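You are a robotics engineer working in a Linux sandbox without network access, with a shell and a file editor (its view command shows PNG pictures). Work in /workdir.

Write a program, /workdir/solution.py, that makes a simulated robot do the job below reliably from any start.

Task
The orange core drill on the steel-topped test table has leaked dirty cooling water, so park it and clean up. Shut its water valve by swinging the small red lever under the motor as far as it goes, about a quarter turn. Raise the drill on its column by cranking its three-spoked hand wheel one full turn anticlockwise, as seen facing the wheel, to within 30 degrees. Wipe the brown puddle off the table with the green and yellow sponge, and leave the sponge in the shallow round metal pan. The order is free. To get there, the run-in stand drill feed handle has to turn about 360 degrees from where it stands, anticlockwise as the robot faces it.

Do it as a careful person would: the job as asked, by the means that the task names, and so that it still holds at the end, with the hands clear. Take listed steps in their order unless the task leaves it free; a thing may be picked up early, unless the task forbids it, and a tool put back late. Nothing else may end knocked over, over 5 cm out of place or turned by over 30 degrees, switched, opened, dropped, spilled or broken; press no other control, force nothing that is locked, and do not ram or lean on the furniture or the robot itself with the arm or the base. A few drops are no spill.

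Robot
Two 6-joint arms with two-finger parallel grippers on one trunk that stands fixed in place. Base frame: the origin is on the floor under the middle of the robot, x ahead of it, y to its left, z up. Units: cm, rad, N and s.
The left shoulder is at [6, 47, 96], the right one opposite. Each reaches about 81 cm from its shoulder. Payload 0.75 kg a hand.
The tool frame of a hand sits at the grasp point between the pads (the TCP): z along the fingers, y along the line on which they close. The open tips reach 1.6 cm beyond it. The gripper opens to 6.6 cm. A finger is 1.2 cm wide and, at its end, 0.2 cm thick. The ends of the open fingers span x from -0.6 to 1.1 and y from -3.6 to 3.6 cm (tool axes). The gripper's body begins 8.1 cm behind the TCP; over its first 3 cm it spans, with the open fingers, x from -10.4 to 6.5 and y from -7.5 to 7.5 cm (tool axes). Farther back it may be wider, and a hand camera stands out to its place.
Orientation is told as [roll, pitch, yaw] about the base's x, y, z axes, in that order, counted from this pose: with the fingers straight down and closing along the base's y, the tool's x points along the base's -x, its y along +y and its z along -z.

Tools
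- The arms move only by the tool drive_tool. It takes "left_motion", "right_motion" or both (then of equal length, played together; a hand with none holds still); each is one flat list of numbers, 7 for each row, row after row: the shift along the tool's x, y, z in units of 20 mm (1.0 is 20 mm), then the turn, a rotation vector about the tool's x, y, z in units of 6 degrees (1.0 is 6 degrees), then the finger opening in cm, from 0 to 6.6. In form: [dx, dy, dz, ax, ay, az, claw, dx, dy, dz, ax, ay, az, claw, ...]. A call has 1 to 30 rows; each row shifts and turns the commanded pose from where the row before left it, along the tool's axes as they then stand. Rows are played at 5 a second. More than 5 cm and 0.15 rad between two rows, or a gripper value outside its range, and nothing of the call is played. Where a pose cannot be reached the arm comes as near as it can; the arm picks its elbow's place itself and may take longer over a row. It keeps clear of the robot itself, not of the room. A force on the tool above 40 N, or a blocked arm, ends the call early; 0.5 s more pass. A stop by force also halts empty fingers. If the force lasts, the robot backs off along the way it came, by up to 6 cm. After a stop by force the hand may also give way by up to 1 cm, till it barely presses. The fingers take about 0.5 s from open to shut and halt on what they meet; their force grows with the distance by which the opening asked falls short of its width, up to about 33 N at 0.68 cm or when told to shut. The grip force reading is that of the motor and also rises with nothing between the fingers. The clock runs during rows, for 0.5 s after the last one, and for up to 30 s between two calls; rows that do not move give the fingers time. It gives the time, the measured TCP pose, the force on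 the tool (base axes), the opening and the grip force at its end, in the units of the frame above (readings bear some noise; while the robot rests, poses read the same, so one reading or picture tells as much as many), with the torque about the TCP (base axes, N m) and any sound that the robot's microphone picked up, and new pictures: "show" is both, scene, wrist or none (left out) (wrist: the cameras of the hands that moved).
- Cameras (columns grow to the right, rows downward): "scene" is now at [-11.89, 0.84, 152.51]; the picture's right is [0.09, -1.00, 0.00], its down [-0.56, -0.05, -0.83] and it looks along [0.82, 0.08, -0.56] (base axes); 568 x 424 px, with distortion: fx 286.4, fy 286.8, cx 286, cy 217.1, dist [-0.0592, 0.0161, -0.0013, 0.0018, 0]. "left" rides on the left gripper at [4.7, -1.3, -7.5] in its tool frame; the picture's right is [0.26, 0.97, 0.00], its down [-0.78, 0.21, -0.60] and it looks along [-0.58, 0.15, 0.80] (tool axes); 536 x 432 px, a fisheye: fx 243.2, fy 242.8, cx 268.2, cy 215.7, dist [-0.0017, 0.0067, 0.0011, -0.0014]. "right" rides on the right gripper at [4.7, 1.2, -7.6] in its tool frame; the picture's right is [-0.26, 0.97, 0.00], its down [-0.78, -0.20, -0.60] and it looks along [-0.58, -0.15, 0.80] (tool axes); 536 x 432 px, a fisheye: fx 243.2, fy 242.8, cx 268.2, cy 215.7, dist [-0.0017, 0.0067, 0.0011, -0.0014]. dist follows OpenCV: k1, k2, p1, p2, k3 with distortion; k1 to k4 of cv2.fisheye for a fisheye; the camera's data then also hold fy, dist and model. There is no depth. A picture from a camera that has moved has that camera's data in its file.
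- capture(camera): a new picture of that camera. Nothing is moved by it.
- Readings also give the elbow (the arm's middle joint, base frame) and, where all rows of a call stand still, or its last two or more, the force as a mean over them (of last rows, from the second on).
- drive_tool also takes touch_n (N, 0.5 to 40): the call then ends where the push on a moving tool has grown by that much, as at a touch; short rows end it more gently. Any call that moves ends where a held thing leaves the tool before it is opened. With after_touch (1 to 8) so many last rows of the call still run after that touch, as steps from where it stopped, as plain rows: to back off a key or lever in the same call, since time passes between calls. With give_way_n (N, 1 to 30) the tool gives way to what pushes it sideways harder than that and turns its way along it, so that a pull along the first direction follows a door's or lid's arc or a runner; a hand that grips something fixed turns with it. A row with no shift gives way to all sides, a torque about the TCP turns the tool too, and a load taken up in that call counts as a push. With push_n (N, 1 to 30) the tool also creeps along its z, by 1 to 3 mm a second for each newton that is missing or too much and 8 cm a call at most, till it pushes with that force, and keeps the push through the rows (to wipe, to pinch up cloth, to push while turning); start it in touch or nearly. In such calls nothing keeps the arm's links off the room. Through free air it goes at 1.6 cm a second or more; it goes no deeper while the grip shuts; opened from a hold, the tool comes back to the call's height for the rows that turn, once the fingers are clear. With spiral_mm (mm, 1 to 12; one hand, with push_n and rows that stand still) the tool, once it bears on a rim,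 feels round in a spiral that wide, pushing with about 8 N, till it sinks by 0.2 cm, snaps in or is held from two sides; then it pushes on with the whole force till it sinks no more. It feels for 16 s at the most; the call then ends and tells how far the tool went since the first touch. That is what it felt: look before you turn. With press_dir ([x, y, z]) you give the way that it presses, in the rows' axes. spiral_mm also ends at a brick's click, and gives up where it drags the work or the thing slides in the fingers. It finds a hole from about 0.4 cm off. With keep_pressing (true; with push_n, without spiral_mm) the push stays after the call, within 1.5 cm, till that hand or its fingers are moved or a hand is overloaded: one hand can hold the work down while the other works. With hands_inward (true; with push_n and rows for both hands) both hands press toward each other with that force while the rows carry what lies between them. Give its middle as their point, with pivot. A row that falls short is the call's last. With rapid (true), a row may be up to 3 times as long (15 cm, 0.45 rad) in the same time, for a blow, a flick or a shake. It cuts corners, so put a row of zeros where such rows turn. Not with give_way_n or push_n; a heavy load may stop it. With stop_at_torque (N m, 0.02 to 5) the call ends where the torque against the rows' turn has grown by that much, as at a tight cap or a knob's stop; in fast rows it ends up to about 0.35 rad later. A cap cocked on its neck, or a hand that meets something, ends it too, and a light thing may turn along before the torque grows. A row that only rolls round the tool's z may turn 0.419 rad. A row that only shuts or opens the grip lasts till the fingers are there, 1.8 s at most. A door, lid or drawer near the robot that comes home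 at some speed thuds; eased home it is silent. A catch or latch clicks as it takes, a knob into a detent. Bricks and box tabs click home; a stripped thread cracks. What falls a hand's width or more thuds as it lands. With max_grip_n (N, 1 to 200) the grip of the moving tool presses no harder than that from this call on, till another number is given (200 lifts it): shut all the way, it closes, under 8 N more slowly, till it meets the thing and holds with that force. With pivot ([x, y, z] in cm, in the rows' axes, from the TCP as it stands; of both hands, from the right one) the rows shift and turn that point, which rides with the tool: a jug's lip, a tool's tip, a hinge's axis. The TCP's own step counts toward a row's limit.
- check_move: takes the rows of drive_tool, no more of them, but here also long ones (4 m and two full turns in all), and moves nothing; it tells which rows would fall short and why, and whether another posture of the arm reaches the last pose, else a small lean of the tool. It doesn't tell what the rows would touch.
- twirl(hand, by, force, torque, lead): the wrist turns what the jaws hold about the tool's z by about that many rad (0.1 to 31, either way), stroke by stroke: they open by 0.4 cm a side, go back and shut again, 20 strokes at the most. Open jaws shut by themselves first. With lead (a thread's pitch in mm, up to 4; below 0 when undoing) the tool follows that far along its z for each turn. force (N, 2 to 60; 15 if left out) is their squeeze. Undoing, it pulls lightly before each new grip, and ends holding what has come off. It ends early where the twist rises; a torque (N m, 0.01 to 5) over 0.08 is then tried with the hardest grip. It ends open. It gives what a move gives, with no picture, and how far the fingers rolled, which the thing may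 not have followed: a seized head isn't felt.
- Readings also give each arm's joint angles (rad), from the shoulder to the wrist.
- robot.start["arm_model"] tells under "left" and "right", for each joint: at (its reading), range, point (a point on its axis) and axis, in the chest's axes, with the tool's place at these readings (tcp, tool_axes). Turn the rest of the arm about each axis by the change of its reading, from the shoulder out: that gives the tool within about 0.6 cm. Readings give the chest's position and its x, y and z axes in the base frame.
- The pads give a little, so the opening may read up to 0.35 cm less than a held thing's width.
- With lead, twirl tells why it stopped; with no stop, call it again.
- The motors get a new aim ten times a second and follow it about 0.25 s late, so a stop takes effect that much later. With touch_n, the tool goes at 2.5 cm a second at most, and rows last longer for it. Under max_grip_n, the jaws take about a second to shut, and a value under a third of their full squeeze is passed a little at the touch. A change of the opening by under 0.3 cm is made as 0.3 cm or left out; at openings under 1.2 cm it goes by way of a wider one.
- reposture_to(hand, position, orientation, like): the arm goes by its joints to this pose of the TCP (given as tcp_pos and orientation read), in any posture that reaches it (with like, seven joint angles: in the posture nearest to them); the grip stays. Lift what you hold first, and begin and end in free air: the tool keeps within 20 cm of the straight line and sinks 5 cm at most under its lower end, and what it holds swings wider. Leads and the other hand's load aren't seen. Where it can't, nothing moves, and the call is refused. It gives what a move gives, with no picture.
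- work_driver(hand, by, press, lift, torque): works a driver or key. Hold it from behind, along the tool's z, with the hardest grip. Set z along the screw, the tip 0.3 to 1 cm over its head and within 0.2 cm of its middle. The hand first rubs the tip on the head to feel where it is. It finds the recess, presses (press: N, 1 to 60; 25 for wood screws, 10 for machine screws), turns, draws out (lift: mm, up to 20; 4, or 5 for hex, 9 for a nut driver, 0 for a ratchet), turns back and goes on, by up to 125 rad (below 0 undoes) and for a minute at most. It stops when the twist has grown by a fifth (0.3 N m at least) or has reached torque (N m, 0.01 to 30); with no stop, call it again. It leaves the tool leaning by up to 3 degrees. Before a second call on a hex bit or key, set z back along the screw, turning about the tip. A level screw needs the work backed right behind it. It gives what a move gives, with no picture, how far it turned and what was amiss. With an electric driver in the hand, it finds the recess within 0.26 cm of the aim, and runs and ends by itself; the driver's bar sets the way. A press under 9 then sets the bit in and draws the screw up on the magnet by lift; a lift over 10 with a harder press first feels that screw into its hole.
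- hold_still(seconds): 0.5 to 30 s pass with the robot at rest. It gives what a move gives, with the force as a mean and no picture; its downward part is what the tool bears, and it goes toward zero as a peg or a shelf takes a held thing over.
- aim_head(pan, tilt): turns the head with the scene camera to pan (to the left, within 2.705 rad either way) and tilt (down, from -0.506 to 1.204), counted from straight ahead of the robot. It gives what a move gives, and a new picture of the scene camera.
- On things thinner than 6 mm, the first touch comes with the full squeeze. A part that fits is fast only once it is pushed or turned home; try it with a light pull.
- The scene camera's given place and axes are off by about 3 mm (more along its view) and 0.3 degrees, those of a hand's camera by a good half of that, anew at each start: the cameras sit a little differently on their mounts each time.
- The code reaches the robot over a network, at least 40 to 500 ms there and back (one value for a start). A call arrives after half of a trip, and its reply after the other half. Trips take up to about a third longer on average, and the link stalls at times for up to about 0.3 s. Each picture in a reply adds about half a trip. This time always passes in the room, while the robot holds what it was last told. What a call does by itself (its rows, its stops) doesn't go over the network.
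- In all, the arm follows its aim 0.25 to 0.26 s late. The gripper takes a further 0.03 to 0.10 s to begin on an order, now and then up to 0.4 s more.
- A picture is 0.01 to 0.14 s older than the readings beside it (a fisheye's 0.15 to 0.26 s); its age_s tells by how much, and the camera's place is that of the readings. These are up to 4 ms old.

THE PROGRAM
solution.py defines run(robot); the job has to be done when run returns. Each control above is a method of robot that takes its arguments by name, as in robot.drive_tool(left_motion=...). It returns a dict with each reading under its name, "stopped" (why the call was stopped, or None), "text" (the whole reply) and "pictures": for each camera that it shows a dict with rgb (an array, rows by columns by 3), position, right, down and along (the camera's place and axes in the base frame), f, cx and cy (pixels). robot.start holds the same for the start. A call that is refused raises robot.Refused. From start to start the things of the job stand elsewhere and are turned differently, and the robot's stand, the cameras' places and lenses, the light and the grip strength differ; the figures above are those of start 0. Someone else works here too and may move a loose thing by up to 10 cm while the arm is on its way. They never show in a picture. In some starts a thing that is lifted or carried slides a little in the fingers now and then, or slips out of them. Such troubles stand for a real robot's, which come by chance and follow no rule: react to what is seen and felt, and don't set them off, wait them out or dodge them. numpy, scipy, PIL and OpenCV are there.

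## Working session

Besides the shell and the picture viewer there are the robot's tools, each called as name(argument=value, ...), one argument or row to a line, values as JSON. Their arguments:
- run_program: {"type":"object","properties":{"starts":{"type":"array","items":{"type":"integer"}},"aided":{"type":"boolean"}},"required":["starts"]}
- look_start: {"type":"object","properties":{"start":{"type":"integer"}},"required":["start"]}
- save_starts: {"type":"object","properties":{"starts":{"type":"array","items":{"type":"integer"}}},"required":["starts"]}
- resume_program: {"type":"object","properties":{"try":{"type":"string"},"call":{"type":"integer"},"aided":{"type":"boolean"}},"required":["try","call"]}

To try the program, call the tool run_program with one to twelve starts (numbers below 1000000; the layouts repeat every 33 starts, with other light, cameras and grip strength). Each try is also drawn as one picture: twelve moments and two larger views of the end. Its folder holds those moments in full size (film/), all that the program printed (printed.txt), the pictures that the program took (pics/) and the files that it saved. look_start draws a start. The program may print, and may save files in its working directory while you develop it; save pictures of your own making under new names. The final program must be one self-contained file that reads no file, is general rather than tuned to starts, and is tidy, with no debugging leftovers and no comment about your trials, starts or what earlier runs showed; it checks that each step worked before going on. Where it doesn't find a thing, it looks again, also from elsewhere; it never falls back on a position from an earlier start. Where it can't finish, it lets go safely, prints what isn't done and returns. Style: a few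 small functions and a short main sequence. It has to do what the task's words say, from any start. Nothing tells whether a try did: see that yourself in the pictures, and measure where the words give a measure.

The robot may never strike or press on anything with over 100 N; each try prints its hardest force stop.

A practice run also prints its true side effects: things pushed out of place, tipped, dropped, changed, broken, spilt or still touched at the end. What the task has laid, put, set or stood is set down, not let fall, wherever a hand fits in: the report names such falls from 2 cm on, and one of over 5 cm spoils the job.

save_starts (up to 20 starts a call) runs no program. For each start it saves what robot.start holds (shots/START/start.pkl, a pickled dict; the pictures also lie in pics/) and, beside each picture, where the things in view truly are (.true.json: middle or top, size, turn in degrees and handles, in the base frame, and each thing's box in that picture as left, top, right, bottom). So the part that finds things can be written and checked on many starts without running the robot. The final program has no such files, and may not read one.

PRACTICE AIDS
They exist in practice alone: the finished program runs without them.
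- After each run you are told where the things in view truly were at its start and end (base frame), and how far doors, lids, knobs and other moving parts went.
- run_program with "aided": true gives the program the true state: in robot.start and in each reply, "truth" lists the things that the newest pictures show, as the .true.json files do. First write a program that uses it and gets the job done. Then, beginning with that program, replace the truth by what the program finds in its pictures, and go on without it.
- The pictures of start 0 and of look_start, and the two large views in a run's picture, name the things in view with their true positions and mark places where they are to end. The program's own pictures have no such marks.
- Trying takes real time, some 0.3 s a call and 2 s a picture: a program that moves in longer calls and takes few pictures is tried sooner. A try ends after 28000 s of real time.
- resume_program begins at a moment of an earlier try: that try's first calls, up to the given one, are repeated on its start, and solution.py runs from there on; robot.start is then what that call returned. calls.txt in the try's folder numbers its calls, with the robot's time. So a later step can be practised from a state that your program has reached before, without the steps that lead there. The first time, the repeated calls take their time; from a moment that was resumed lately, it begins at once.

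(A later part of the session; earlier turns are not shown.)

```bash
cd /workdir; cat src/p1_base* src/p2*
```

```text
"""Park the core drill (wheel and valve), wipe up its leak and leave the sponge in the pan.

Units are cm, rad and N. Poses are 4x4 matrices in the bench frame: its origin is on the floor under the
hand wheel's shaft, x runs along that shaft into the bench, y to the left and z up.
"""
from contextlib import suppress

import cv2
import numpy as np
from scipy.ndimage import map_coordinates, maximum_filter1d
from scipy.optimize import least_squares
from scipy.sparse.csgraph import dijkstra
from scipy.spatial.transform import Rotation

X, Y, Z = 0, 1, 2
DEG = np.pi / 180
inv, norm = np.linalg.inv, np.linalg.norm


class Failed(Exception):
    """A step could not be done."""


# ---------------------------------------------------------------- geometry

def turn(axis, angle):
    """Rotations about one axis, one for each angle."""
    T = np.tile(np.eye(4), np.shape(angle) + (1, 1))
    i, j = (axis + 1) % 3, (axis + 2) % 3
    T[..., i, i] = T[..., j, j] = np.cos(angle)
    T[..., j, i], T[..., i, j] = np.sin(angle), -np.sin(angle)
    return T


def xyz(x=0.0, y=0.0, z=0.0):
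    return np.stack(np.broadcast_arrays(x, y, z), -1).astype(float)


def shift(by):
    T = np.tile(np.eye(4), np.shape(by)[:-1] + (1, 1))
    T[..., :3, 3] = by
    return T


def lifted(poses, height):
    return shift(xyz(z=height)) @ poses


def spin(vector):
    T = np.eye(4)
    T[:3, :3] = Rotation.from_rotvec(vector).as_matrix()
    return T


def twist(T):
    """The rotation vector of a pose."""
    return Rotation.from_matrix(T[..., :3, :3]).as_rotvec()


def angles_of(T):
    """The roll, pitch and yaw of a pose."""
    yaw = np.arctan2(T[Y, X], T[X, X])
    rest = turn(Z, -yaw) @ T
    return [float(a) for a in (np.arctan2(-rest[Y, Z], rest[Y, Y]), np.arctan2(-rest[Z, X], rest[X, X]), yaw)]


def place(T):
    return T[..., :3, 3]


def carry(T, points):
    """Points (n, 3) given in the frames T."""
    return points @ T[..., :3, :3].swapaxes(-1, -2) + T[..., None, :3, 3]


def unit(vectors):
    return vectors / norm(vectors, axis=-1, keepdims=True)


def frame(origin, z, about_y):
    """Frames with that z axis and a y axis as near the given one as can be."""
    x = unit(np.cross(about_y, z))
    T = shift(origin + 0 * x)
    T[..., :3, :3] = np.stack(np.broadcast_arrays(x, np.cross(unit(z), x), unit(z)), -1)
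    return T


def wrap(angle, period):
    return (angle + period / 2) % period - period / 2


def grid(*ranges):
    """All combinations of the values, as one flat array for each range."""
    return [g.ravel() for g in np.meshgrid(*ranges, indexing="ij")]


def between(A, B, step):
    """Poses on the straight way from A to B, about step cm apart."""
    w = twist(inv(A) @ B)
    n = int(max(norm(place(B) - place(A)), 32 * norm(w)) / step) + 1
    return [shift((place(B) - place(A)) * s) @ A @ spin(w * s) for s in np.arange(1, n + 1) / n]


# ---------------------------------------------------------------- the bench and what stands on it

TOP = 72.0
NEAR, FAR, RIGHT, LEFT = -29.7, 32.4, -62.6, 61.4
HUB_Z, RISE = 108.5, 8.8 / (2 * np.pi)
GRIP = shift(xyz(-11.9, 0, 15.5)) @ turn(Y, -12 * DEG)
PIVOT = xyz(-1.6, -8.8, 94.2)
LEVER_OPEN, LEVER_SHUT = 10 * DEG, 90 * DEG
SPONGE = xyz(9.4, 6.35, 3.2)
PAN_RADIUS, PAN_HEIGHT = 7.0, 3.0

# Solids are boxes (x from, x to, y from, y to, z from, z to) grown by a radius.
FIXTURES = np.array([
    [NEAR, FAR, RIGHT, LEFT, 0, TOP, 0],  # table
    [0, 22, 34, 58.5, TOP, 89.5, 0],  # control box
    [-1.0, 0, 52.1, 52.1, 77.8, 77.8, 1.8],  # power switch
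    [-1.0, 0, 40.4, 40.4, 77.8, 77.8, 1.8],  # volts dial
    [3, 16, 24, 32.5, TOP, 93, 0],  # socket and plug
    [24, FAR, 20, 58, TOP, 106, 0],  # back board
    [-2, 25, 10, 31, TOP, 75, 0],  # cord
    [-8, 8, -9.5, 9.5, TOP, 80, 0],  # foot of the stand
    [-3, 3, 1.5, 8.5, TOP, 155, 0],  # column
    [-3, 25, -58, -17, TOP, 82, 0],  # goggles and ear muffs
])
CARRIAGE = np.array([
    [-4.5, 4.5, -6, 13, 99, 119, 0],  # slide and its lock
    [-3, 3, -5, 1, 110, 125, 0],  # switch
    [0, 0, -13.5, -13.5, 103, 126, 7],  # motor
    [0, 0, -13.8, -13.8, 93.3, 97, 3.3],  # neck
    [0, 0, -13.8, -13.8, 86, 91, 1.5],  # spindle
    [-8.5, -4, 0, 0, HUB_Z, HUB_Z, 1.8],  # hub
])
TRUNK = np.array([[-40, 17.5, -60.5, 60.5, 77.3, 83.3, 1], [-14, 6, 42, 52, 83, 91, 1],
                  [-14, 6, -52, -42, 83, 91, 1], [-30, -8, -12, 12, 83, 160, 1]])


def balls(centres, radius):
    return np.c_[np.repeat(centres, 2, axis=1), np.broadcast_to(radius, len(centres))]


def gap(points, solids):
    """The distance from each point to the nearest solid."""
    beyond = np.maximum(solids[:, 0:6:2] - points[..., None, :], points[..., None, :] - solids[:, 1:6:2])
    return (norm(np.maximum(beyond, 0), axis=-1) + np.minimum(beyond.max(-1), 0) - solids[:, 6]).min(-1)


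class Bench:
    """Where the bench stands, how its wheel stood and how far that has been turned, and what lies on it."""

    def __init__(self, pose, mount=np.eye(4)):
        self.pose, self.mount = pose, mount
        self.phase = self.turned = 0.0
        self.pan = self.sponge = self.puddle = None
        self.wiped = False

    def carriage(self, turned=None):
        return shift(xyz(z=RISE * (self.turned if turned is None else turned)))

    def spoke(self, index, turned):
        """The frame of a spoke's grip: z outward along the spoke, y the way that raises the drill."""
        angle = self.phase + 120 * DEG * index + turned
        return shift(xyz(z=HUB_Z)) @ self.carriage(turned) @ turn(X, -angle) @ GRIP

    def solids(self, turned=None, without=()):
        turned = self.turned if turned is None else turned
        found = [FIXTURES, CARRIAGE + RISE * turned * np.array([0, 0, 0, 0, 1, 1, 0])]
        along = np.array([-11.5, -9, -6.5, -4.5, -2.5, -0.5, 1.7])
        found += [balls(carry(self.spoke(i, turned), xyz(z=along)), 1.2) for i in range(3) if i not in without]
        if self.pan is not None and "pan" not in without:
            round_ = np.arange(0, 360, 18) * DEG
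            found.append(balls(self.pan + xyz(PAN_RADIUS * np.cos(round_), PAN_RADIUS * np.sin(round_), 2.4), 0.7))
        if self.sponge is not None and "sponge" not in without:
            found.append(balls(carry(self.sponge, xyz(*grid([-3, 0, 3], [-1.5, 1.5]))), 1.7))
        return np.vstack(found)


# ---------------------------------------------------------------- arms

ELBOW, FOREARM, HAND = xyz(6, 0, 30), 30.0, 20.0
LOW = np.array([-175, -104, 2, -175, -105, -175]) * DEG
HIGH = np.array([175, 70, 178, 175, 126, 175]) * DEG
STIFFNESS = np.array([190, 160, 260, 70, 120, 50]) * 100.0
LAG_UP, LAG_DOWN = np.array([[0.1, -0.5, 0.25, 0, 0, 0], [-0.15, -1.7, -0.6, 0, 0, 0]]) * DEG
SWEEP = np.array([60, 60, 45, 15, 20, 10])
RANDOM = np.random.default_rng(0)
WIDE = 6.6
TIP = shift(xyz(0.25, 0, 1.6))
BACK, STAND_OFF, REACH = shift(xyz(z=[-7, -5, HAND]))


def links(q):
    """The frames of the upper arm, the forearm and the tool, seen from the shoulder."""
    upper = turn(Z, q[..., 0]) @ turn(Y, q[..., 1])
    fore = upper @ shift(ELBOW) @ turn(Y, q[..., 2])
    wrist = fore @ shift(xyz(z=FOREARM)) @ turn(Z, q[..., 3]) @ turn(Y, q[..., 4]) @ turn(Z, q[..., 5])
    return upper, fore, wrist @ shift(xyz(z=HAND))


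def slack(q):
    """How far postures keep from the joints' ends, a stretched elbow, a straight wrist and the waist's axis."""
    ends = np.minimum(q - LOW - np.array([0, 0, 30, 0, 0, 0]) * DEG, HIGH - q).min(-1)
    outreach = norm(place(links(q)[2] @ inv(REACH))[..., :2], axis=-1)
    return np.nan_to_num(np.min([ends, np.abs(q[..., 4]) - 8 * DEG, outreach * 1.5 * DEG], 0), nan=-1.0)


def find_way(start, goal, free_share):
    """Postures from start to goal, found by growing a tree at random from each till they meet; None if they don't."""
    def grow(tree, target):
        branch = tree[norm((np.array([branch[-1] for branch in tree]) - target) * SWEEP, axis=1).argmin()]
        share = free_share(branch[-1], target)
        tip = target if share == 1 else branch[-1] + 0.7 * share * (target - branch[-1])
        if share > 0 and (slack(tip) > 4 * DEG or tip is start or tip is goal):
            tree.append(branch + [tip])

    trees = [[start]], [[goal]]
    for _ in range(800):
        small, large = sorted(trees, key=len)
        grow(large, small[-1][-1])
        if large[-1][-1] is small[-1][-1]:
            return trees[0][-1] + trees[1][-1][-2::-1]
        via = small[RANDOM.integers(len(small))][-1] + RANDOM.uniform(0.1, 0.9) * RANDOM.normal(size=6)
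        grow(small, np.clip(via, LOW + 8 * DEG, HIGH - 8 * DEG))
    return None


def shortened(way, free_share):
    """The way with its corners cut, from either end in turn."""
    for _ in range(4):
        spots = [q for leg in zip(way, way[1:]) for q in np.linspace(*leg, 5)[1:]]
        spots = [q for q in spots[:-1] if slack(q) > 4 * DEG] + way[-1:]
        way = way[:1]
        while spots:
            k = next((k for k in range(len(spots) - 1, 0, -1) if free_share(way[-1], spots[k]) == 1), 0)
            way, spots = way + [spots[k]], spots[k + 1:]
        way.reverse()
    return way


def hand_balls(opening, side):
    """Balls (x, y, z, radius) that cover a hand, in its tool frame."""
    z = np.array([1.1, 0, -1.3, -2.8, -4.5, -6.5])
    thick = np.minimum(0.2 + 0.5 * (1.6 - z), 4)
    fingers = [np.c_[xyz(0.25, s * (opening + thick) / 2, z), np.maximum(thick / 2, 0.5)] for s in (-1, 1)]
    rail = [[0, y, -9.8, 2.2] for y in (-5.8, -3, 0, 3, 5.8)]
    rest = [[4.7, -1.3 * side, -8.3, 2.1], [-8, 0, -10.7, 3.0], [-4.5, 0, -12.5, 2.2],
            [0, 0, -13, 3.3], [0, 0, -16.5, 3.3], [0, 0, -20, 3.3]]
    return np.vstack(fingers + [rail, rest])


class Arm:
    """One arm: its kinematics, its clearance from the bench, and the pose that it was last told."""

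    def __init__(self, robot, bench, name):
        self.robot, self.bench, self.name = robot, bench, name
        self.side = 1 if name == "left" else -1
        self.signs = np.array([-self.side, 1, 1, -self.side, 1, -self.side])
        shoulder = np.add(robot.start["chest position"], robot.start["arm_model"][name]["point"][1])
        self.shoulder = inv(bench.pose) @ shift(shoulder)
        self.claw, self.balked = WIDE, np.empty((0, 6))
        self.read(robot.start)
        self.aim, self.home = self.pose, self.q
        self.mount = fit_mount(robot.start["pictures"][name], bench.pose @ self.pose, self.side)

    def read(self, reply):
        tilt = Rotation.from_euler("xyz", reply[self.name + "_orientation"]).as_rotvec()
        self.pose = inv(self.bench.pose) @ shift(reply[self.name + "_tcp_pos"]) @ spin(tilt) @ turn(Y, np.pi)
        self.q = np.delete(reply[self.name + "_joint angles"], 2) * self.signs
        self.opening, self.reply = reply[self.name + "_opening"], reply
        self.stopped = reply["stopped"] or ("out of reach" if "out of reach" in reply["text"] else None)

    def tool(self, q):
        return self.shoulder @ links(q)[2]

    def joints(self, poses, way=None):
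        """Joint angles for tool poses, the wrist bent that way (1, -1 or as now); NaN where out of reach."""
        way = way or np.copysign(1, self.q[4])
        T = inv(self.shoulder) @ poses
        x, y, z = np.moveaxis(place(T) - HAND * T[..., :3, Z], -1, 0)
        upper, offset = norm(ELBOW), np.arctan2(ELBOW[X], ELBOW[Z])
        cosine = (x * x + y * y + z * z - upper ** 2 - FOREARM ** 2) / (2 * upper * FOREARM)
        bend = np.arccos(np.where(np.abs(cosine) <= 1, cosine, np.nan))
        waist = np.arctan2(y, x)
        lean = np.arctan2(np.hypot(x, y), z) - np.arctan2(FOREARM * np.sin(bend), upper + FOREARM * np.cos(bend))
        W = way * turn(Y, -lean - bend) @ turn(Z, -waist) @ T
        wrist = way * np.arccos(np.clip(way * W[..., 2, 2], -1, 1))
        return np.stack([waist, lean - offset, bend + offset, np.arctan2(W[..., 1, 2], W[..., 0, 2]),
                         wrist, np.arctan2(W[..., 2, 1], -W[..., 2, 0])], -1)

    def straining(self, pose, force):
        """The aim that makes the soft joints push with this force while the tool is held at the pose."""
        q = self.joints(pose)
        levers = (place(self.tool(q + 1e-4 * np.eye(6))) - place(self.tool(q))) / 1e-4
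        return self.tool(q + levers @ force / STIFFNESS)

    def clearance(self, q, solids, opening, beyond=2.0):
        """The room round the arm in each posture; what lies beyond that depth in the tool may touch."""
        upper, fore, tool = (self.shoulder @ T for T in links(q))
        hand = hand_balls(opening, self.side)
        hand = hand[hand[:, Z] < beyond]
        points = np.concatenate([carry(upper, xyz([0, 0, 0, 6], 0, [18, 24, 30, 30])),
                                 carry(fore, xyz(z=[5, 10, 15, 20, 25])), carry(tool, hand[:, :3])], -2)
        radii = np.r_[np.full(9, 3.8), hand[:, 3]]
        own = np.minimum(gap(carry(self.bench.pose, points), TRUNK), norm(points - place(self.shoulder), axis=-1) - 6)
        return (np.minimum(gap(points, solids), own) - radii).min(-1)

    def ease(self, paths, way=None):
        """The postures along each path of poses, and the least slack on it.

        That is below 0 where the path cannot be followed, or passes a posture that the arm has failed to get to."""
        q = self.joints(paths, way)
        smooth = np.abs(np.diff(q, axis=-2)).max((-1, -2), initial=0) < 60 * DEG
        balked = (np.abs(q[..., None, :5] - self.balked[:, :5]) < 4 * DEG).all(-1).any((-1, -2))
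        return q, np.where(smooth & ~balked, slack(q).min(-1), -1.0)

    def rate(self, paths, solids, opening, beyond=2.0, way=None):
        """How freely each path can be followed: 1 with ease and room to spare, 0 or less not at all."""
        q, spare = self.ease(paths, way)
        room = np.full(len(paths), -1.0)
        for k in np.flatnonzero(spare > 0):
            room[k] = self.clearance(q[k], solids, opening, beyond).min()
        margins = np.clip([spare / (25 * DEG), room / 2.5], -1, 1)
        return margins.min(0) * (0.8 + 0.2 * margins.max(0))

    def route(self, goal):
        """The postures on a way to the goal that keeps clear of all; near its ends, as clear as those are."""
        def free_share(a, b):
            q = np.linspace(a, b, int(np.abs(b - a) @ SWEEP / 2.5) + 2)[1:]
            wanted = [spare - 0.3 + 0.15 * norm(place(self.tool(q)) - end, axis=-1) for end, spare in ends]
            clear = self.clearance(q, solids, self.claw) >= np.minimum(room, np.minimum(*wanted))
            return np.cumprod(clear).mean()

        solids = self.bench.solids()
        ends = [(place(self.tool(q)), self.clearance(q, solids, self.claw)) for q in (self.q, goal)]
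        for room in (3.5, 2.8, 2.1, 1.4):
            way = find_way(self.q, goal, free_share)
            if way is not None:
                return shortened(way, free_share)
        raise Failed(f"no free way for the {self.name} arm")

    def play(self, poses, claw=None, **options):
        """Drives the tool through the poses, one row each. Tells whether it ran without a stop."""
        self.claw = self.claw if claw is None else claw
        for first in range(0, len(poses), 30):
            aims = np.array([self.aim, *poses[first:first + 30]])
            steps = inv(aims[:-1]) @ aims[1:]
            rows = np.c_[place(steps) / 2, twist(steps) / (6 * DEG), np.full(len(steps), self.claw)]
            self.read(self.robot.drive_tool(**{self.name + "_motion": rows.ravel().tolist()}, **options))
            self.aim = self.pose if self.stopped else aims[-1]
            if self.stopped:
                return False
        return True

    def glide(self, *goals, step=1.5, **options):
        """Straight moves from one pose to the next."""
        if not np.isfinite(goals).all():
            raise Failed(f"out of the {self.name} arm's reach")
        legs = zip((self.aim,) + goals, goals)
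        return self.play([pose for a, b in legs for pose in between(a, b, step)], **options)

    def grip(self, claw):
        self.play([self.aim] * 3, claw)

    def pointing(self, goal):
        """The aim that brings the tool to the goal's place by swinging the hand about the wrist."""
        reach = place(REACH @ inv(self.pose) @ goal)
        return self.aim @ inv(REACH) @ spin(np.cross([0, 0, 1], unit(reach))) @ shift(xyz(z=norm(reach)))

    def lag_toward(self, target):
        """How far the aim has to lead each joint, against its sag and friction, on the way to a posture."""
        lag, miss = np.nan_to_num(self.joints(self.aim) - self.q), target - self.q
        lag = np.where(miss > 0.2 * DEG, np.maximum(lag, LAG_UP), lag)
        return np.where(miss < -0.2 * DEG, np.minimum(lag, LAG_DOWN), lag)

    def move(self, goal, within=0.3, step=1.2):
        """Brings the tool itself, rather than its aim, to the goal."""
        target = self.joints(goal)
        for _ in range(6):
            off, askew = place(inv(self.pose) @ goal), np.abs(target - self.q)[3:].max() > 8 * DEG
            if norm(off) < within and not askew:
                return True
            sideways = abs(off[Z]) < within and norm(off) < 1 and not askew
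            aim = self.pointing(goal) if sideways else self.tool(target + self.lag_toward(target))
            if not norm(place(aim) - place(goal)) < 5 or not (self.glide(aim, step=step) or "held" in self.stopped):
                break
        return norm(place(goal) - place(self.pose)) < 2 * within

    def swing(self, q):
        """Goes by the joints to a posture nearby. Tells whether it got there."""
        goal = self.bench.pose @ self.tool(q) @ turn(Y, -np.pi)
        self.read(self.robot.reposture_to(hand=self.name, position=place(goal).tolist(), orientation=angles_of(goal),
                                          like=np.insert(q * self.signs, 2, 0).tolist()))
        self.aim = self.pose if self.stopped else self.tool(q)
        return not self.stopped and np.abs(self.q - q).max() < 15 * DEG

    def travel(self, goal, way=None):
        """Goes through free air to a pose."""
        target = self.joints(goal, way)
        if not slack(target) > -5 * DEG:
            raise Failed(f"out of the {self.name} arm's reach")
        for stride in (30, 22, 15, 10):
            vias, stops = self.route(target), []
            for a, b in zip(vias, vias[1:]):
                leg = np.linspace(a, b, int(norm((b - a) * SWEEP) / stride) + 2)[1:-1]
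                stops += [*leg[np.abs(leg[:, 4]) > 15 * DEG], b]
            with suppress(self.robot.Refused):
                if all(map(self.swing, stops)):
                    return
        self.balked = np.vstack([self.balked, target])
        raise Failed(f"the {self.name} arm did not get where it was sent")

    def let_go(self):
        """Opens the fingers and draws them clear: straight up from the table, else back the way they point."""
        if place(self.pose)[Z] < TOP + 8:
            up = self.joints(lifted(self.pose, [0.3, 5]))
            eased, clear = self.tool(up + self.lag_toward(up[1]))
            self.glide(eased, step=0.6)  # the hand drifts as the joints reverse: let that be over before it opens
            self.grip(WIDE)
            self.glide(clear, step=0.5)
        else:
            self.grip(WIDE)
            if self.clearance(self.q, self.bench.solids(), WIDE) < 0.5:
                self.move(self.pose @ STAND_OFF, 0.8)

    def go_home(self):
        if np.abs(self.q - self.home).max() > 5 * DEG:
            self.travel(self.tool(self.home), 1)
```

```bash
cd /workdir; cat src/p3* src/p4* src/p5*
```

```text
# ---------------------------------------------------------------- seeing

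class View:
    """A picture with the pose of its camera, in the given frame."""

    def __init__(self, picture, base=np.eye(4), mount=np.eye(4)):
        self.picture, self.rgb = picture, picture["rgb"].astype(np.float32)
        given = np.eye(4)
        given[:3] = np.transpose([picture[key] for key in ("right", "down", "along", "position")])
        self.pose = inv(base) @ given @ mount

    def colours(self, points):
        """The red, green and blue seen toward each point; NaN where that is outside the picture."""
        p, k = self.picture, self.picture["dist"]
        x, y, z = np.moveaxis((points - place(self.pose)) @ self.pose[:3, :3], -1, 0)
        off = np.arctan2(np.hypot(x, y), z)
        if p["model"] == "fisheye":
            scale = np.polyval([k[3], k[2], k[1], k[0], 1], off ** 2) * off / (np.hypot(x, y) + 1e-9)
            u, v = x * scale, y * scale
        else:
            x, y = x / np.maximum(z, 1e-3), y / np.maximum(z, 1e-3)
            r2 = x * x + y * y
            scale = np.polyval([k[4], k[1], k[0], 1], r2)
            u = x * scale + 2 * k[2] * x * y + k[3] * (r2 + 2 * x * x)
            v = y * scale + 2 * k[3] * x * y + k[2] * (r2 + 2 * y * y)
        at = np.where(off < 62 * DEG, [p["fy"] * v + p["cy"], p["f"] * u + p["cx"]], -9)
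        return np.array([map_coordinates(self.rgb[..., c], at, order=1, cval=np.nan) for c in range(3)])


def patches(plane, mask):
    """The points of each patch of the plane that the mask marks, filled out to its hull; largest first."""
    mask = np.uint8(mask)
    outlines = cv2.findContours(cv2.morphologyEx(mask, cv2.MORPH_OPEN, np.ones((5, 5))), cv2.RETR_EXTERNAL,
                                cv2.CHAIN_APPROX_SIMPLE)[0]
    return sorted((plane[cv2.fillConvexPoly(0 * mask, cv2.convexHull(o), 1) > 0] for o in outlines), key=len)[::-1]


def oblong(points):
    """The middle, the long way, the length and the width of a flat, four-sided patch."""
    middle, ways = points.mean(0), np.linalg.eigh(np.cov(points.T))[1][:, 1:]
    a, b, c, _ = cv2.boxPoints(cv2.minAreaRect(np.float32((points - middle) @ ways))) @ ways.T
    sides = unit(np.array(sorted([a - b, c - b], key=norm, reverse=True)))
    return middle, sides[0], *np.sqrt(12) * (points @ sides.T).std(0)


def fit_outline(view, pose, edges, shade, leeway, reaches):
    """Moves a frame till its edges (pairs of ends, clockwise as seen) lie where the shade rises most steeply outward.

    Gives the frame and the share of the outline that was found."""
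    starts, ends = np.moveaxis(edges, 1, 0)
    points, along = np.vstack(np.linspace(starts, ends, 20)), np.tile(ends - starts, (20, 1))
    eye, focal = place(view.pose), view.picture["f"]

    def moved(x):
        return pose @ shift(x[:3]) @ spin(x[3:])

    def normals(x):
        return unit(np.cross(carry(moved(x), points) - eye, along @ moved(x)[:3, :3].T))

    def misfit(x):
        return np.r_[(normals(x) * rays).sum(1)[sharp] * focal / 0.7, x / leeway]

    x = np.zeros(6)
    for reach in reaches:
        pixels = np.arange(-reach, reach, 0.25)[:, None, None]
        across = unit(carry(moved(x), points) - eye) + pixels * normals(x) / focal
        level = shade(*view.colours(eye + across))
        rise = np.nan_to_num(level[12:] - level[:-12])
        rays, sharp = across[rise.argmax(0) + 6, np.arange(len(points))], rise.max(0) > 1
        fit = least_squares(misfit, x, loss="cauchy", x_scale=leeway)
        x = fit.x
    return moved(x), (np.abs(fit.fun[:-6]) < 2).sum() / len(points)


def fit_mount(picture, tool, side):
    """The error of a hand camera's mount, from where it shows the open fingers."""
    edges = xyz([[-0.43, -0.16], [1.14, 2.36], [-0.36, -1.16], [2.06, 0.97]],
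                side * np.array([[-3.35], [-3.35], [3.35], [3.35]]), [[-2.5, 1], [1, -2.5], [1, -2.5], [-2.5, 1]])
    view = View(picture, tool)
    fingers, _ = fit_outline(view, np.eye(4), edges[:, ::side], lambda r, g, b: 4 * np.log(r + g + b + 40),
                             np.repeat([0.3, 0.003], 3), (16, 6))
    return inv(view.pose) @ inv(fingers) @ view.pose


def scene_view(robot, bench):
    return View(robot.capture(camera="scene")["pictures"]["scene"], bench.pose, bench.mount)


def hand_view(arm):
    return View(arm.robot.capture(camera=arm.name)["pictures"][arm.name], arm.bench.pose, arm.mount)


def table_edges():
    """Points along the free edges of the table top, and the way inward from each."""
    sides = [((NEAR, RIGHT), (NEAR, LEFT), (1, 0)), ((FAR, RIGHT), (FAR, 15), (-1, 0)),
             ((NEAR, RIGHT), (FAR, RIGHT), (0, 1)), ((NEAR, LEFT), (0, LEFT), (0, -1))]
    rows = np.array([[*p, TOP, *inward, 0] for a, b, inward in sides
                     for p in np.linspace(a, b, int(norm(np.subtract(a, b))))[2:-2]])
    return rows[:, :3], rows[:, 3:]


def rough_bench(view):
    """x, y and yaw of the bench, from the outline of its bright top seen from above."""
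    edge, inward = table_edges()
    floor = xyz(*np.meshgrid(np.arange(-100, 200), np.arange(-150, 150), indexing="ij"), TOP)
    above = np.nan_to_num(np.clip(view.colours(floor).min(0), 60, 160), nan=110)
    matches = []
    for yaw in np.arange(-80, 81, 2) * DEG:
        outline = np.zeros((151, 151), np.float32)
        for depth in (-3, -1.5, 1.5, 3):
            cells = np.round(carry(turn(Z, yaw), edge + depth * inward)).astype(int) + 75
            np.add.at(outline, (cells[:, X], cells[:, Y]), np.sign(depth))
        match = cv2.filter2D(above, -1, outline)
        matches.append((match.max(), *floor.reshape(-1, 3)[match.argmax(), :2], yaw))
    return max(matches)[1:]


def fit_bench(picture):
    """The bench, with the error of the scene camera's mount fitted to the table's edges; None if not seen."""
    edge, inward = table_edges()
    given = View(picture).pose

    def guess(x):
        tilt = spin(x[3] * given[:3, X] + x[4] * np.cross(given[:3, X], [0, 0, 1]))
        true = shift(place(given) + xyz(z=x[5])) @ tilt @ shift(-place(given)) @ given
        return Bench(shift(xyz(*x[:2])) @ turn(Z, x[2]), inv(given) @ true)

    def misfit(x):
        bench = guess(x)
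        camera = inv(bench.pose) @ given @ bench.mount
        normal = np.cross(edge - place(camera), np.cross(inward, [0, 0, 1]))
        off = (normal * (rays @ camera[:3, :3].T)).sum(1) / norm(normal, axis=1) / norm(rays, axis=1)
        return np.r_[off[sharp] * picture["f"] / 0.5, x[3:] / [0.008, 0.008, 0.6]]

    x = np.r_[rough_bench(View(picture)), 0, 0, 0]
    for reach in (3, 1.5, 1.5):
        view = View(picture, guess(x).pose, guess(x).mount)
        across = edge[:, None] + np.arange(-reach - 0.3, reach + 0.3, 0.05)[:, None] * inward[:, None]
        light = view.colours(across).min(0)
        rise = np.nan_to_num(light[:, 12:] - light[:, :-12])
        sharp = rise.max(1) > 35
        rays = carry(inv(view.pose), across[np.arange(len(edge)), rise.argmax(1) + 6])
        fit = least_squares(misfit, x, loss="cauchy")
        x = fit.x
    return guess(x) if (np.abs(fit.fun[:-3]) < 2).sum() > 0.4 * len(edge) else None


# ---------------------------------------------------------------- the hand wheel

FULL_TURN = 357 * DEG
BRACE, CLASP = 15.0, 1.6


def spoke_outline(view, spokes):
    """How plainly the picture shows both edges of a spoke, a steel rod with a black grip, in each frame."""
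    along = np.arange(-10.5, 2.1, 0.5)
    radius = np.where(along > -3.3, 1.05, 0.6)[:, None]
    centres = carry(spokes, xyz(z=along))
    sight = centres - place(view.pose)
    side = unit(np.cross(spokes[..., None, :3, Z], sight))
    blur = 0.17 + 0.003 * norm(sight, axis=-1, keepdims=True)
    edges = []
    for sign in (-1, 1):
        inner, outer = (np.sqrt(view.colours(centres + sign * side * (radius + b))) for b in (-blur, blur))
        plain = np.where(along > -3.3, np.clip(11 - inner.max(0), -1, 3) / 3, 1)
        edges.append(np.nan_to_num(np.minimum(norm(inner - outer, axis=0) / 5, 1) * plain).mean(-1))
    return np.minimum(*edges) + np.add(*edges) / 2


def seen_turn(view, bench, indices, doubt):
    """How far the wheel has been turned, by where these spokes' grips are seen; None if they are not."""
    angles, aside = grid(bench.turned + np.arange(-doubt, doubt, 0.5 * DEG), np.arange(-1.6, 1.7, 0.4))
    match = np.mean([spoke_outline(view, bench.spoke(i, angles) @ shift(xyz(y=aside))) for i in indices], 0)
    return (angles + aside / GRIP[Z, 3])[match.argmax()] if match.max() > 0.8 else None


def swung(wrist, spokes):
    """The poses of a hand that reaches from one wrist point to each of the spokes."""
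    reach, outward = place(spokes) - wrist, spokes[..., :3, Z]
    across = reach - outward * (reach * outward).sum(-1, keepdims=True)
    z = across + outward * np.sqrt(HAND ** 2 - (across * across).sum(-1, keepdims=True))
    return frame(wrist + z, z, np.cross(outward, z))


def plan_stroke(arm):
    """The spoke, end angle, wrist point and wrist bend for a stroke that the wrist can make alone."""
    bench, plans = arm.bench, []
    left = FULL_TURN - bench.turned
    for index, share, way in zip(*grid(range(3), [1, 0.75, 0.5, 0.25], [-1, 1])):
        angles = bench.turned + np.linspace(0, share * left / np.ceil(left / (140 * DEG)), 13)
        wrist = place(bench.carriage(angles[7])) + xyz(-24.7, 0, HUB_Z + 0.4)
        path = swung(wrist, bench.spoke(index, np.r_[angles, angles[-1] + 12 * DEG]))
        q, spare = arm.ease(np.r_[[path[0] @ BACK], path, [path[-2] @ BACK]], way)
        if spare > 0:
            room = min(arm.clearance(q[k + 1], bench.solids(angles[k], [index]), WIDE) for k in range(13))
            rightward = -place(path)[:, Y].mean() / GRIP[Z, 3]
            worth = angles[-1] - angles[0] + min(spare, 25 * DEG) + 0.3 * rightward - 0.05 * np.abs(q[0] - arm.q).max()
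            plans += [(worth, index, angles[-1], wrist, way)] if room > 1 else []
    if not plans:
        raise Failed("no spoke of the hand wheel is within reach")
    return max(plans, key=lambda plan: plan[0])[1:]


def crank(arm, index, turned, until):
    """Turns the wheel by the gripped spoke: the wrist swings it round while the big joints brace."""
    bench, lead, stalls = arm.bench, 2 * DEG, 0
    wrist = place(arm.pose @ inv(REACH))
    while turned < until - 3 * DEG and stalls < 4 and arm.opening > 0.8:
        angles = np.linspace(turned, min(turned + 24 * DEG, until), 6)[1:]
        forces = BRACE * bench.spoke(index, angles)[:, :3, Y]
        ran = arm.glide(*map(arm.straining, swung(wrist, bench.spoke(index, angles + lead)), forces), step=1.8)
        near = turned + np.arange(-30, 60, 0.5) * DEG
        now = near[norm(place(bench.spoke(index, near)) - place(arm.pose), axis=1).argmin()]
        lead = min(lead + 0.7 * (angles[-1] - now), 14 * DEG) if ran else lead
        stalls = 0 if now > turned + 2 * DEG else stalls + 1
        bench.turned = turned = now
    arm.glide(shift(xyz(z=1)) @ arm.pose)


def stroke(arm):
    """Grips a spoke, cranks it as far as the wrist allows and lets go."""
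    bench = arm.bench
    index, until, wrist, way = plan_stroke(arm)
    ready = swung(wrist, bench.spoke(index, bench.turned)) @ BACK
    arm.travel(ready, way)
    arm.move(ready, 1.0)
    turned = seen_turn(hand_view(arm), bench, [index], 8 * DEG) or bench.turned
    if arm.move(swung(wrist, bench.spoke(index, turned)), 0.5):
        arm.grip(CLASP)
        crank(arm, index, turned, until)
        arm.grip(WIDE)
    arm.glide(arm.aim @ BACK)


def raise_drill(arm):
    """Cranks the wheel stroke by stroke, till it is seen to have made its full turn."""
    bench = arm.bench
    for _ in range(9):
        bench.turned = seen_turn(scene_view(arm.robot, bench), bench, range(3), 30 * DEG) or bench.turned
        if bench.turned > FULL_TURN - 12 * DEG:
            break
        stroke(arm)
    if abs(bench.turned - FULL_TURN) > 25 * DEG:
        raise Failed(f"the hand wheel has turned {bench.turned / DEG:.0f} degrees instead of 360")
# ---------------------------------------------------------------- the water valve

LEVER_LENGTH = 5.4
ENTRY, CONTACT = xyz(0, -2.4, -4.5), xyz(0, -1.5, -3.6)


def seen_lever(view, pivot):
    """The pivot and the angle of the lever, the purest red near the expected pivot; None if not seen."""
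    plane = pivot + xyz(0, *np.meshgrid(np.arange(-7, 13, 0.07), np.arange(-11, 6, 0.07)))
    red, green, blue = view.colours(plane)
    orange = np.where(red > 1.4 * np.maximum(green, blue) + 45, (green - blue) / (red + 1), 1)
    purest = min(np.quantile(orange, 0.008), 0.05)
    for middle, along, length, width in map(oblong, patches(plane, orange < purest + 0.03)):
        along *= np.sign(along[Y] - along[Z])
        found = middle + (middle - place(view.pose)) * (LEVER_LENGTH / length - 1) - 2.15 * along
        if 4 < length < 7 and 0.7 < width < 2 and abs(found - pivot)[Z] < 2.5:
            return found, np.arctan2(along[Y], -along[Z])
    return None


def lever_path(pivot, start, end, facing):
    """The poses in which the shut fingers come behind the lever and follow it from one angle to the other."""
    arc = carry(turn(X, np.linspace(start, end, 8)), CONTACT[None])[:, 0]
    return shift(pivot + np.vstack([carry(turn(X, start), ENTRY), arc])) @ facing @ shift(xyz(x=-0.25))


def lever_look(pivot, facing, back=0.0):
    """The pose from which the hand's camera looks at the lever."""
    return lever_path(pivot, 30 * DEG, LEVER_SHUT, facing)[1] @ STAND_OFF @ shift(xyz(z=-back))


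def plan_push(arm, pivot):
    """The tool's orientation and the wrist's bend for pushing the lever round."""
    plans, solids, leans = [], arm.bench.solids(), np.arange(-30, 31, 15) * DEG
    for yaw, pitch, roll, way in zip(*grid(leans, leans, 2 * leans, [-1, 1])):
        facing = turn(Z, yaw) @ turn(Y, pitch) @ frame(xyz(), xyz(x=1), xyz(y=-1)) @ turn(Z, roll)
        path = lever_path(pivot, LEVER_OPEN, LEVER_SHUT, facing)
        q, spare = arm.ease(np.r_[[lever_look(pivot, facing, 1), path[0] @ STAND_OFF], path], way)
        if spare > 0:
            room = min(arm.clearance(q, solids, 0, beyond=-5).min(), 3)
            worth = 3 * min(spare, 20 * DEG) + 0.25 * room - 0.8 * norm([yaw, pitch, roll / 2]) + 0.02 * way * arm.q[4]
            plans += [(worth, facing, way)] if room > 1 else []
    if not plans:
        raise Failed("the water valve is out of reach")
    return max(plans, key=lambda plan: plan[0])[1:]


def push_lever(arm, path):
    arm.grip(0)
    arm.move(path[0] @ shift(xyz(z=-2.5)), 0.4)
    if arm.move(path[0], 0.45):
        swing = [arm.pointing(pose) for pose in path[1:]]
        arm.glide(*swing, step=0.6)
        arm.glide(swing[3])
    arm.glide(arm.aim @ STAND_OFF)
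    arm.grip(WIDE)


def shut_valve(arm):
    """Pushes the lever round till it is seen at the end of its swing, or near it and going no farther."""
    pivot, angles = PIVOT + place(arm.bench.carriage()), []
    facing, way = plan_push(arm, pivot)
    arm.travel(lever_look(pivot, facing, 1), way)
    for attempt in range(8):
        arm.move(lever_look(pivot, facing), 0.7)
        seen = seen_lever(hand_view(arm), pivot)
        if seen is None:
            pivot = pivot + (xyz(-0.5, 2, -1.5) if attempt % 2 else xyz(-0.5, -2, 1))
            continue
        centred, (pivot, angle) = norm(seen[0] - pivot) < 1.5, seen
        if centred:
            angles.append(angle)
            slant = angles[0] - LEVER_OPEN  # the hand camera's own roll shows in the open lever's angle
            shut = LEVER_SHUT + (slant if abs(slant) < 8 * DEG else 0)
            stuck = len(angles) > 1 and angle < angles[-2] + 1.5 * DEG
            if angle > shut - (8 if stuck else 2) * DEG:
                return
            push_lever(arm, lever_path(pivot, angle, shut + 30 * DEG, facing))
    raise Failed("the water valve is not shut")
```

```bash
cd /workdir; cat src/p6* src/p7* 
```

```text
# ---------------------------------------------------------------- finding the sponge, the pan and the puddle

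def front_of_table(z, step):
    return xyz(*np.meshgrid(np.arange(NEAR - 4, 3, step), np.arange(10, LEFT + 6, step), indexing="ij"), z)


def seen_sponge(view):
    """The frame of the sponge, x along it, from its green top; None if not seen."""
    plane = front_of_table(TOP + SPONGE[Z], 0.1)
    red, green, blue = view.colours(plane)
    for points in patches(plane, (2 * green - red - blue > 0.48 * green + 7) & (green > 1.25 * red)):
        middle, along, length, width = oblong(points)
        sponge, sight = turn(Z, np.arctan2(along[Y], along[X])), middle - place(view.pose)
        across = unit(np.cross(sight, [0, 0, 1]))
        scale = norm(across @ sponge[:3, :3] * SPONGE) / (np.sqrt(12) * (points @ across).std())
        if 0.7 < scale < 1.25 and 8.4 < length * scale < 12.5 and 5.6 < width * scale < 9:
            return shift(middle + sight * (scale - 1) * (norm(sight) < 25) - xyz(z=SPONGE[Z] / 2)) @ sponge
    return None


def fit_sponge(view, sponge):
    """The frame of the sponge, tilt included, from the outline of its green layer."""
    outward = xyz([1, 0, -1, 0], [0, 1, 0, -1])
    in_view = outward @ place(inv(sponge) @ view.pose) > np.abs(outward) @ SPONGE / 2
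    sunk = np.where(in_view[:, None], xyz(z=0.7), 0.06 * outward + xyz(z=0.1))
    middles = (outward + xyz(z=1)) * SPONGE / 2 - sunk
    edges = middles[:, None] + np.cross([0, 0, 1], outward)[:, None] * SPONGE * [[0.38], [-0.38]]
    sponge, share = fit_outline(view, sponge, edges[:, ::-1], lambda r, g, b: -np.maximum(g - np.maximum(r, b), 0) / 8,
                                np.repeat([3, 0.1], 3), (25, 12, 6))
    if share < 0.6:
        raise Failed("the sponge does not lie as expected")
    return sponge


def rim_match(view, middles):
    """How well the pan's bright rim shows, for each of these places for the middle of its floor."""
    round_, radii = np.arange(0, 360, 5)[:, None] * DEG, PAN_RADIUS + np.array([-0.7, -0.15, 0.4])
    rings, match = xyz(radii * np.cos(round_), radii * np.sin(round_), PAN_HEIGHT), []
    for some in np.array_split(middles, 20):
        colours = view.colours(some[:, None, None] + rings)
        grey = np.where(colours.min(0) > 0.6 * colours.max(0) + 15, colours.min(0), np.nan)
        inner, rim, outer = np.moveaxis(np.log(grey + 20) / 0.12, -1, 0)
        match.append(np.nan_to_num(np.clip([rim - inner, rim - outer], -1, 1)).mean((0, 2)))
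    return np.concatenate(match)


def seen_pan(view):
    """The middle of the pan's floor; None if not seen."""
    middles = xyz(*grid(np.arange(NEAR, -6, 0.3), np.arange(25, LEFT, 0.3)), TOP)
    match = rim_match(view, middles)
    return middles[match.argmax()] if match.max() > 0.28 else None


def pan_offset(view, expected):
    """How far the pan is from its expected place, where the held sponge hides it unless it has been moved."""
    offsets = xyz(*grid(*[np.arange(-9, 9.1, 0.25)] * 2, [-1, -0.5, 0, 0.5, 1]))
    match = rim_match(view, expected + offsets) - 0.01 * norm(offsets, axis=1)
    return offsets[match.argmax()] * xyz(1, 1) if match.max() > 0.14 else xyz()


def seen_stains(view):
    """The patches of the table top that are tinted brown, largest first; the sponge's yellow is left out."""
    plane = front_of_table(TOP, 0.15)
    red, _, blue = view.colours(plane)
    steel = (gap(plane + xyz(z=3), FIXTURES) > 2.9) & (gap(plane, FIXTURES[:1]) < 0.1) & (red > 70)
    tint = (red - blue) / (red + 20)
    tint -= np.median(tint[steel])
    foam = cv2.dilate(np.uint8((tint > 0.47) & (red > 70)), np.ones((25, 25))) > 0
    brown = cv2.morphologyEx(np.uint8(steel & ~foam & (tint > 0.09)), cv2.MORPH_OPEN, np.ones((5, 5)))
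    return patches(plane, cv2.morphologyEx(brown, cv2.MORPH_CLOSE, np.ones((11, 11))))  # closed across the glints


def seen_puddle(view):
    """Points of the puddle, the one large stain; None if not seen."""
    return next((stain for stain in seen_stains(view) if len(stain) > 1200), None)
# ---------------------------------------------------------------- planning the work with the sponge

PINCH, SPREAD, CARRY, DEPTH = 3.6, 4.0, 4.6, 2.45
CORNER = shift(xyz(0.85, 0, 1.6))
ALL_ROUND = np.arange(0, 360, 10) * DEG
OUTLINE = xyz(*grid(np.linspace(-4.6, 4.6, 5), np.linspace(-3.1, 3.1, 4)), 1.2)


def holding(tilt, height=-DEPTH):
    """The poses, in the sponge's frame, of a tool on its way to hold it: the fingertips that high over its top."""
    back = shift(xyz(z=-np.add(height, DEPTH) / np.cos(tilt)))
    return shift(xyz(-0.3, 0, SPONGE[Z] / 2 - DEPTH)) @ turn(Y, np.pi - tilt) @ inv(CORNER) @ back


def pressing(yaw, tilt):
    """The poses of a tool whose fingertips rest on the sponge's top, in the sponge's frame."""
    return turn(Z, yaw) @ shift(xyz(0.5, 0, SPONGE[Z] / 2)) @ turn(Y, np.pi - tilt) @ inv(TIP)


def sponge_room(bench, paths):
    """The least room round the sponge on each path of frames."""
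    points = carry(paths, OUTLINE)
    room = np.minimum(gap(points, bench.solids(without=["sponge"])), gap(carry(bench.pose, points), TRUNK) + 1)
    return room.min((-1, -2))


def wipes(stain):
    """Paths of a sponge that goes sideways over the near part of the stain and back over the far part."""
    paths = []
    for facing in turn(Z, ALL_ROUND):
        seen = carry(inv(facing), stain)
        (near, right, _), (far, left, _) = seen.min(0) + xyz(3.0, -0.5), seen.max(0) - xyz(3.0, 0.8)
        paths.append(facing @ shift(xyz([near, near, far, far], [right, left, left, right], TOP + SPONGE[Z] / 2)))
    return np.array(paths)


def lays(bench):
    """Paths, of one frame each, of a sponge that lies in the pan: in its middle, unless the trunk overhangs that."""
    offsets = xyz(*grid([-1.1, 0, 1.1], [-1.1, 0, 1.1]))
    room = np.minimum(gap(carry(bench.pose, bench.pan + offsets + xyz(z=6)), TRUNK), 4.5)
    spot = bench.pan + offsets[np.argmax(room - 0.1 * norm(offsets, axis=1))]
    return shift(spot + xyz(z=SPONGE[Z] / 2 + 0.3)) @ turn(Z, ALL_ROUND[:, None])


def ferrying(start, goals, bow):
    """The frames of a sponge on a bowed way to over each goal, just high enough to pass the pan's rim."""
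    share = np.linspace(1, 0, 5)[:, None]
    back, yaw = (place(start) - place(goals))[:, None] * xyz(1, 1), twist(inv(goals) @ start)[:, Z, None]
    by = back * share + np.cross([0, 0, bow], back) * np.sin(np.pi * share)
    return lifted(shift(by) @ goals[:, None] @ turn(Z, yaw * share.T), CARRY)


def rate_held(arm, tilt, paths):
    """How freely the held sponge can follow each path."""
    ease = arm.rate(paths @ holding(tilt), arm.bench.solids(without=["sponge"]), PINCH, beyond=-2)
    return ease + 0.05 * np.minimum(sponge_room(arm.bench, paths), 0)


def rate_onward(arm, tilt, paths, later=1.0):
    """For each heading of the held sponge: the worth of the best of these paths that it is readily turned to."""
    return maximum_filter1d(np.minimum(rate_held(arm, tilt, paths), later), 13, mode="wrap")


def plan_ferry(arm, tilt, start, paths):
    """The way there and the frames of the best of these paths, from which the pan can still be reached."""
    enough, plans = np.minimum(3 * rate_onward(arm, tilt, lays(arm.bench)), 0.7), []
    for bow in (0, -0.35, 0.35):
        ways = ferrying(start, paths[:, 0], bow)
        worth = np.minimum(rate_held(arm, tilt, np.concatenate([ways, paths], 1)), enough)
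        worth -= 0.1 * norm(twist(inv(start) @ paths[:, 0]), axis=1) + 0.15 * abs(bow)
        plans += zip(worth, ways, paths)
    return max(plans, key=lambda plan: plan[0])[1:]


def plan_holds(arm, sponges):
    """For each frame of the sponge: the worth, the end and the tilt of the best way to take it."""
    bench, plans = arm.bench, []
    onward = shift((bench.puddle.mean(0) - place(sponges))[:, None] * xyz(1, 1) * xyz(*[[0, 0, 0.2, 0.4]] * 3))
    free = (sponge_room(bench, lifted(onward @ sponges[:, None], [2, CARRY, CARRY, CARRY])) + 0.5) / 2
    for tilt in np.arange(15, 36, 5) * DEG:
        rest = rate_onward(arm, tilt, wipes(bench.puddle), rate_onward(arm, tilt, lays(bench)))
        for end in (0, np.pi):
            paths = sponges[:, None] @ turn(Z, end) @ holding(tilt, [6, 2, -DEPTH])
            pick = np.minimum(arm.rate(paths, bench.solids(without=["sponge"]), WIDE, beyond=-2), free)
            later = np.interp(twist(sponges)[:, Z] + end, ALL_ROUND, rest, period=2 * np.pi)
            worth = 0.8 * np.minimum(pick, 3 * later) + 0.2 * np.minimum(pick, later)
            plans.append(np.broadcast_arrays(worth, end, tilt))
    plans = np.array(plans)
    return plans[plans[:, 0].argmax(0), :, np.arange(len(sponges))]


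def plan_nudge(arm):
    """The frames in which the sponge is slid and turned to where it is easier to take, and the tool's pose on it."""
    bench = arm.bench
    x, y, yaw = grid([-2.5, -1.2, 0, 1.2], np.arange(-9, 4, 3), np.arange(-75, 76, 15) * DEG)
    shifts = shift(xyz(x, y)[:, None] * np.array([0, 0.4, 0.7, 0.9, 1])[:, None])
    paths = shifts @ bench.sponge @ turn(Z, yaw[:, None] * np.array([0, 0.1, 0.4, 0.7, 1]))
    clear = sponge_room(bench, paths) > min(0.3, sponge_room(bench, bench.sponge[None]) - 0.1)
    clear &= place(paths)[:, -1, Y] < max(LEFT - 4, place(bench.sponge)[Y] + 0.1)
    paths, effort = paths[clear], norm([2 * x, y, 4 * yaw], axis=0)[clear]
    worth = np.clip(plan_holds(arm, paths[:, -1])[:, 0], 0, 0.65)
    worth -= 0.012 * effort + 0.03 * (worth < 0.2) * norm(place(paths[:, -1]) - bench.puddle.mean(0), axis=1)
    presses = pressing(*grid(ALL_ROUND, [25 * DEG, 35 * DEG, 45 * DEG]))
    for k in np.argsort(-worth)[:40]:
        poses = np.concatenate([paths[k, :1] @ presses[:, None] @ STAND_OFF, paths[k] @ presses[:, None]], 1)
        ease = arm.rate(poses, bench.solids(without=["sponge"]), SPREAD, beyond=-1)
        if ease.max() > 0.1:
            return paths[k], presses[ease.argmax()]
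    raise Failed("the sponge is out of reach")
```

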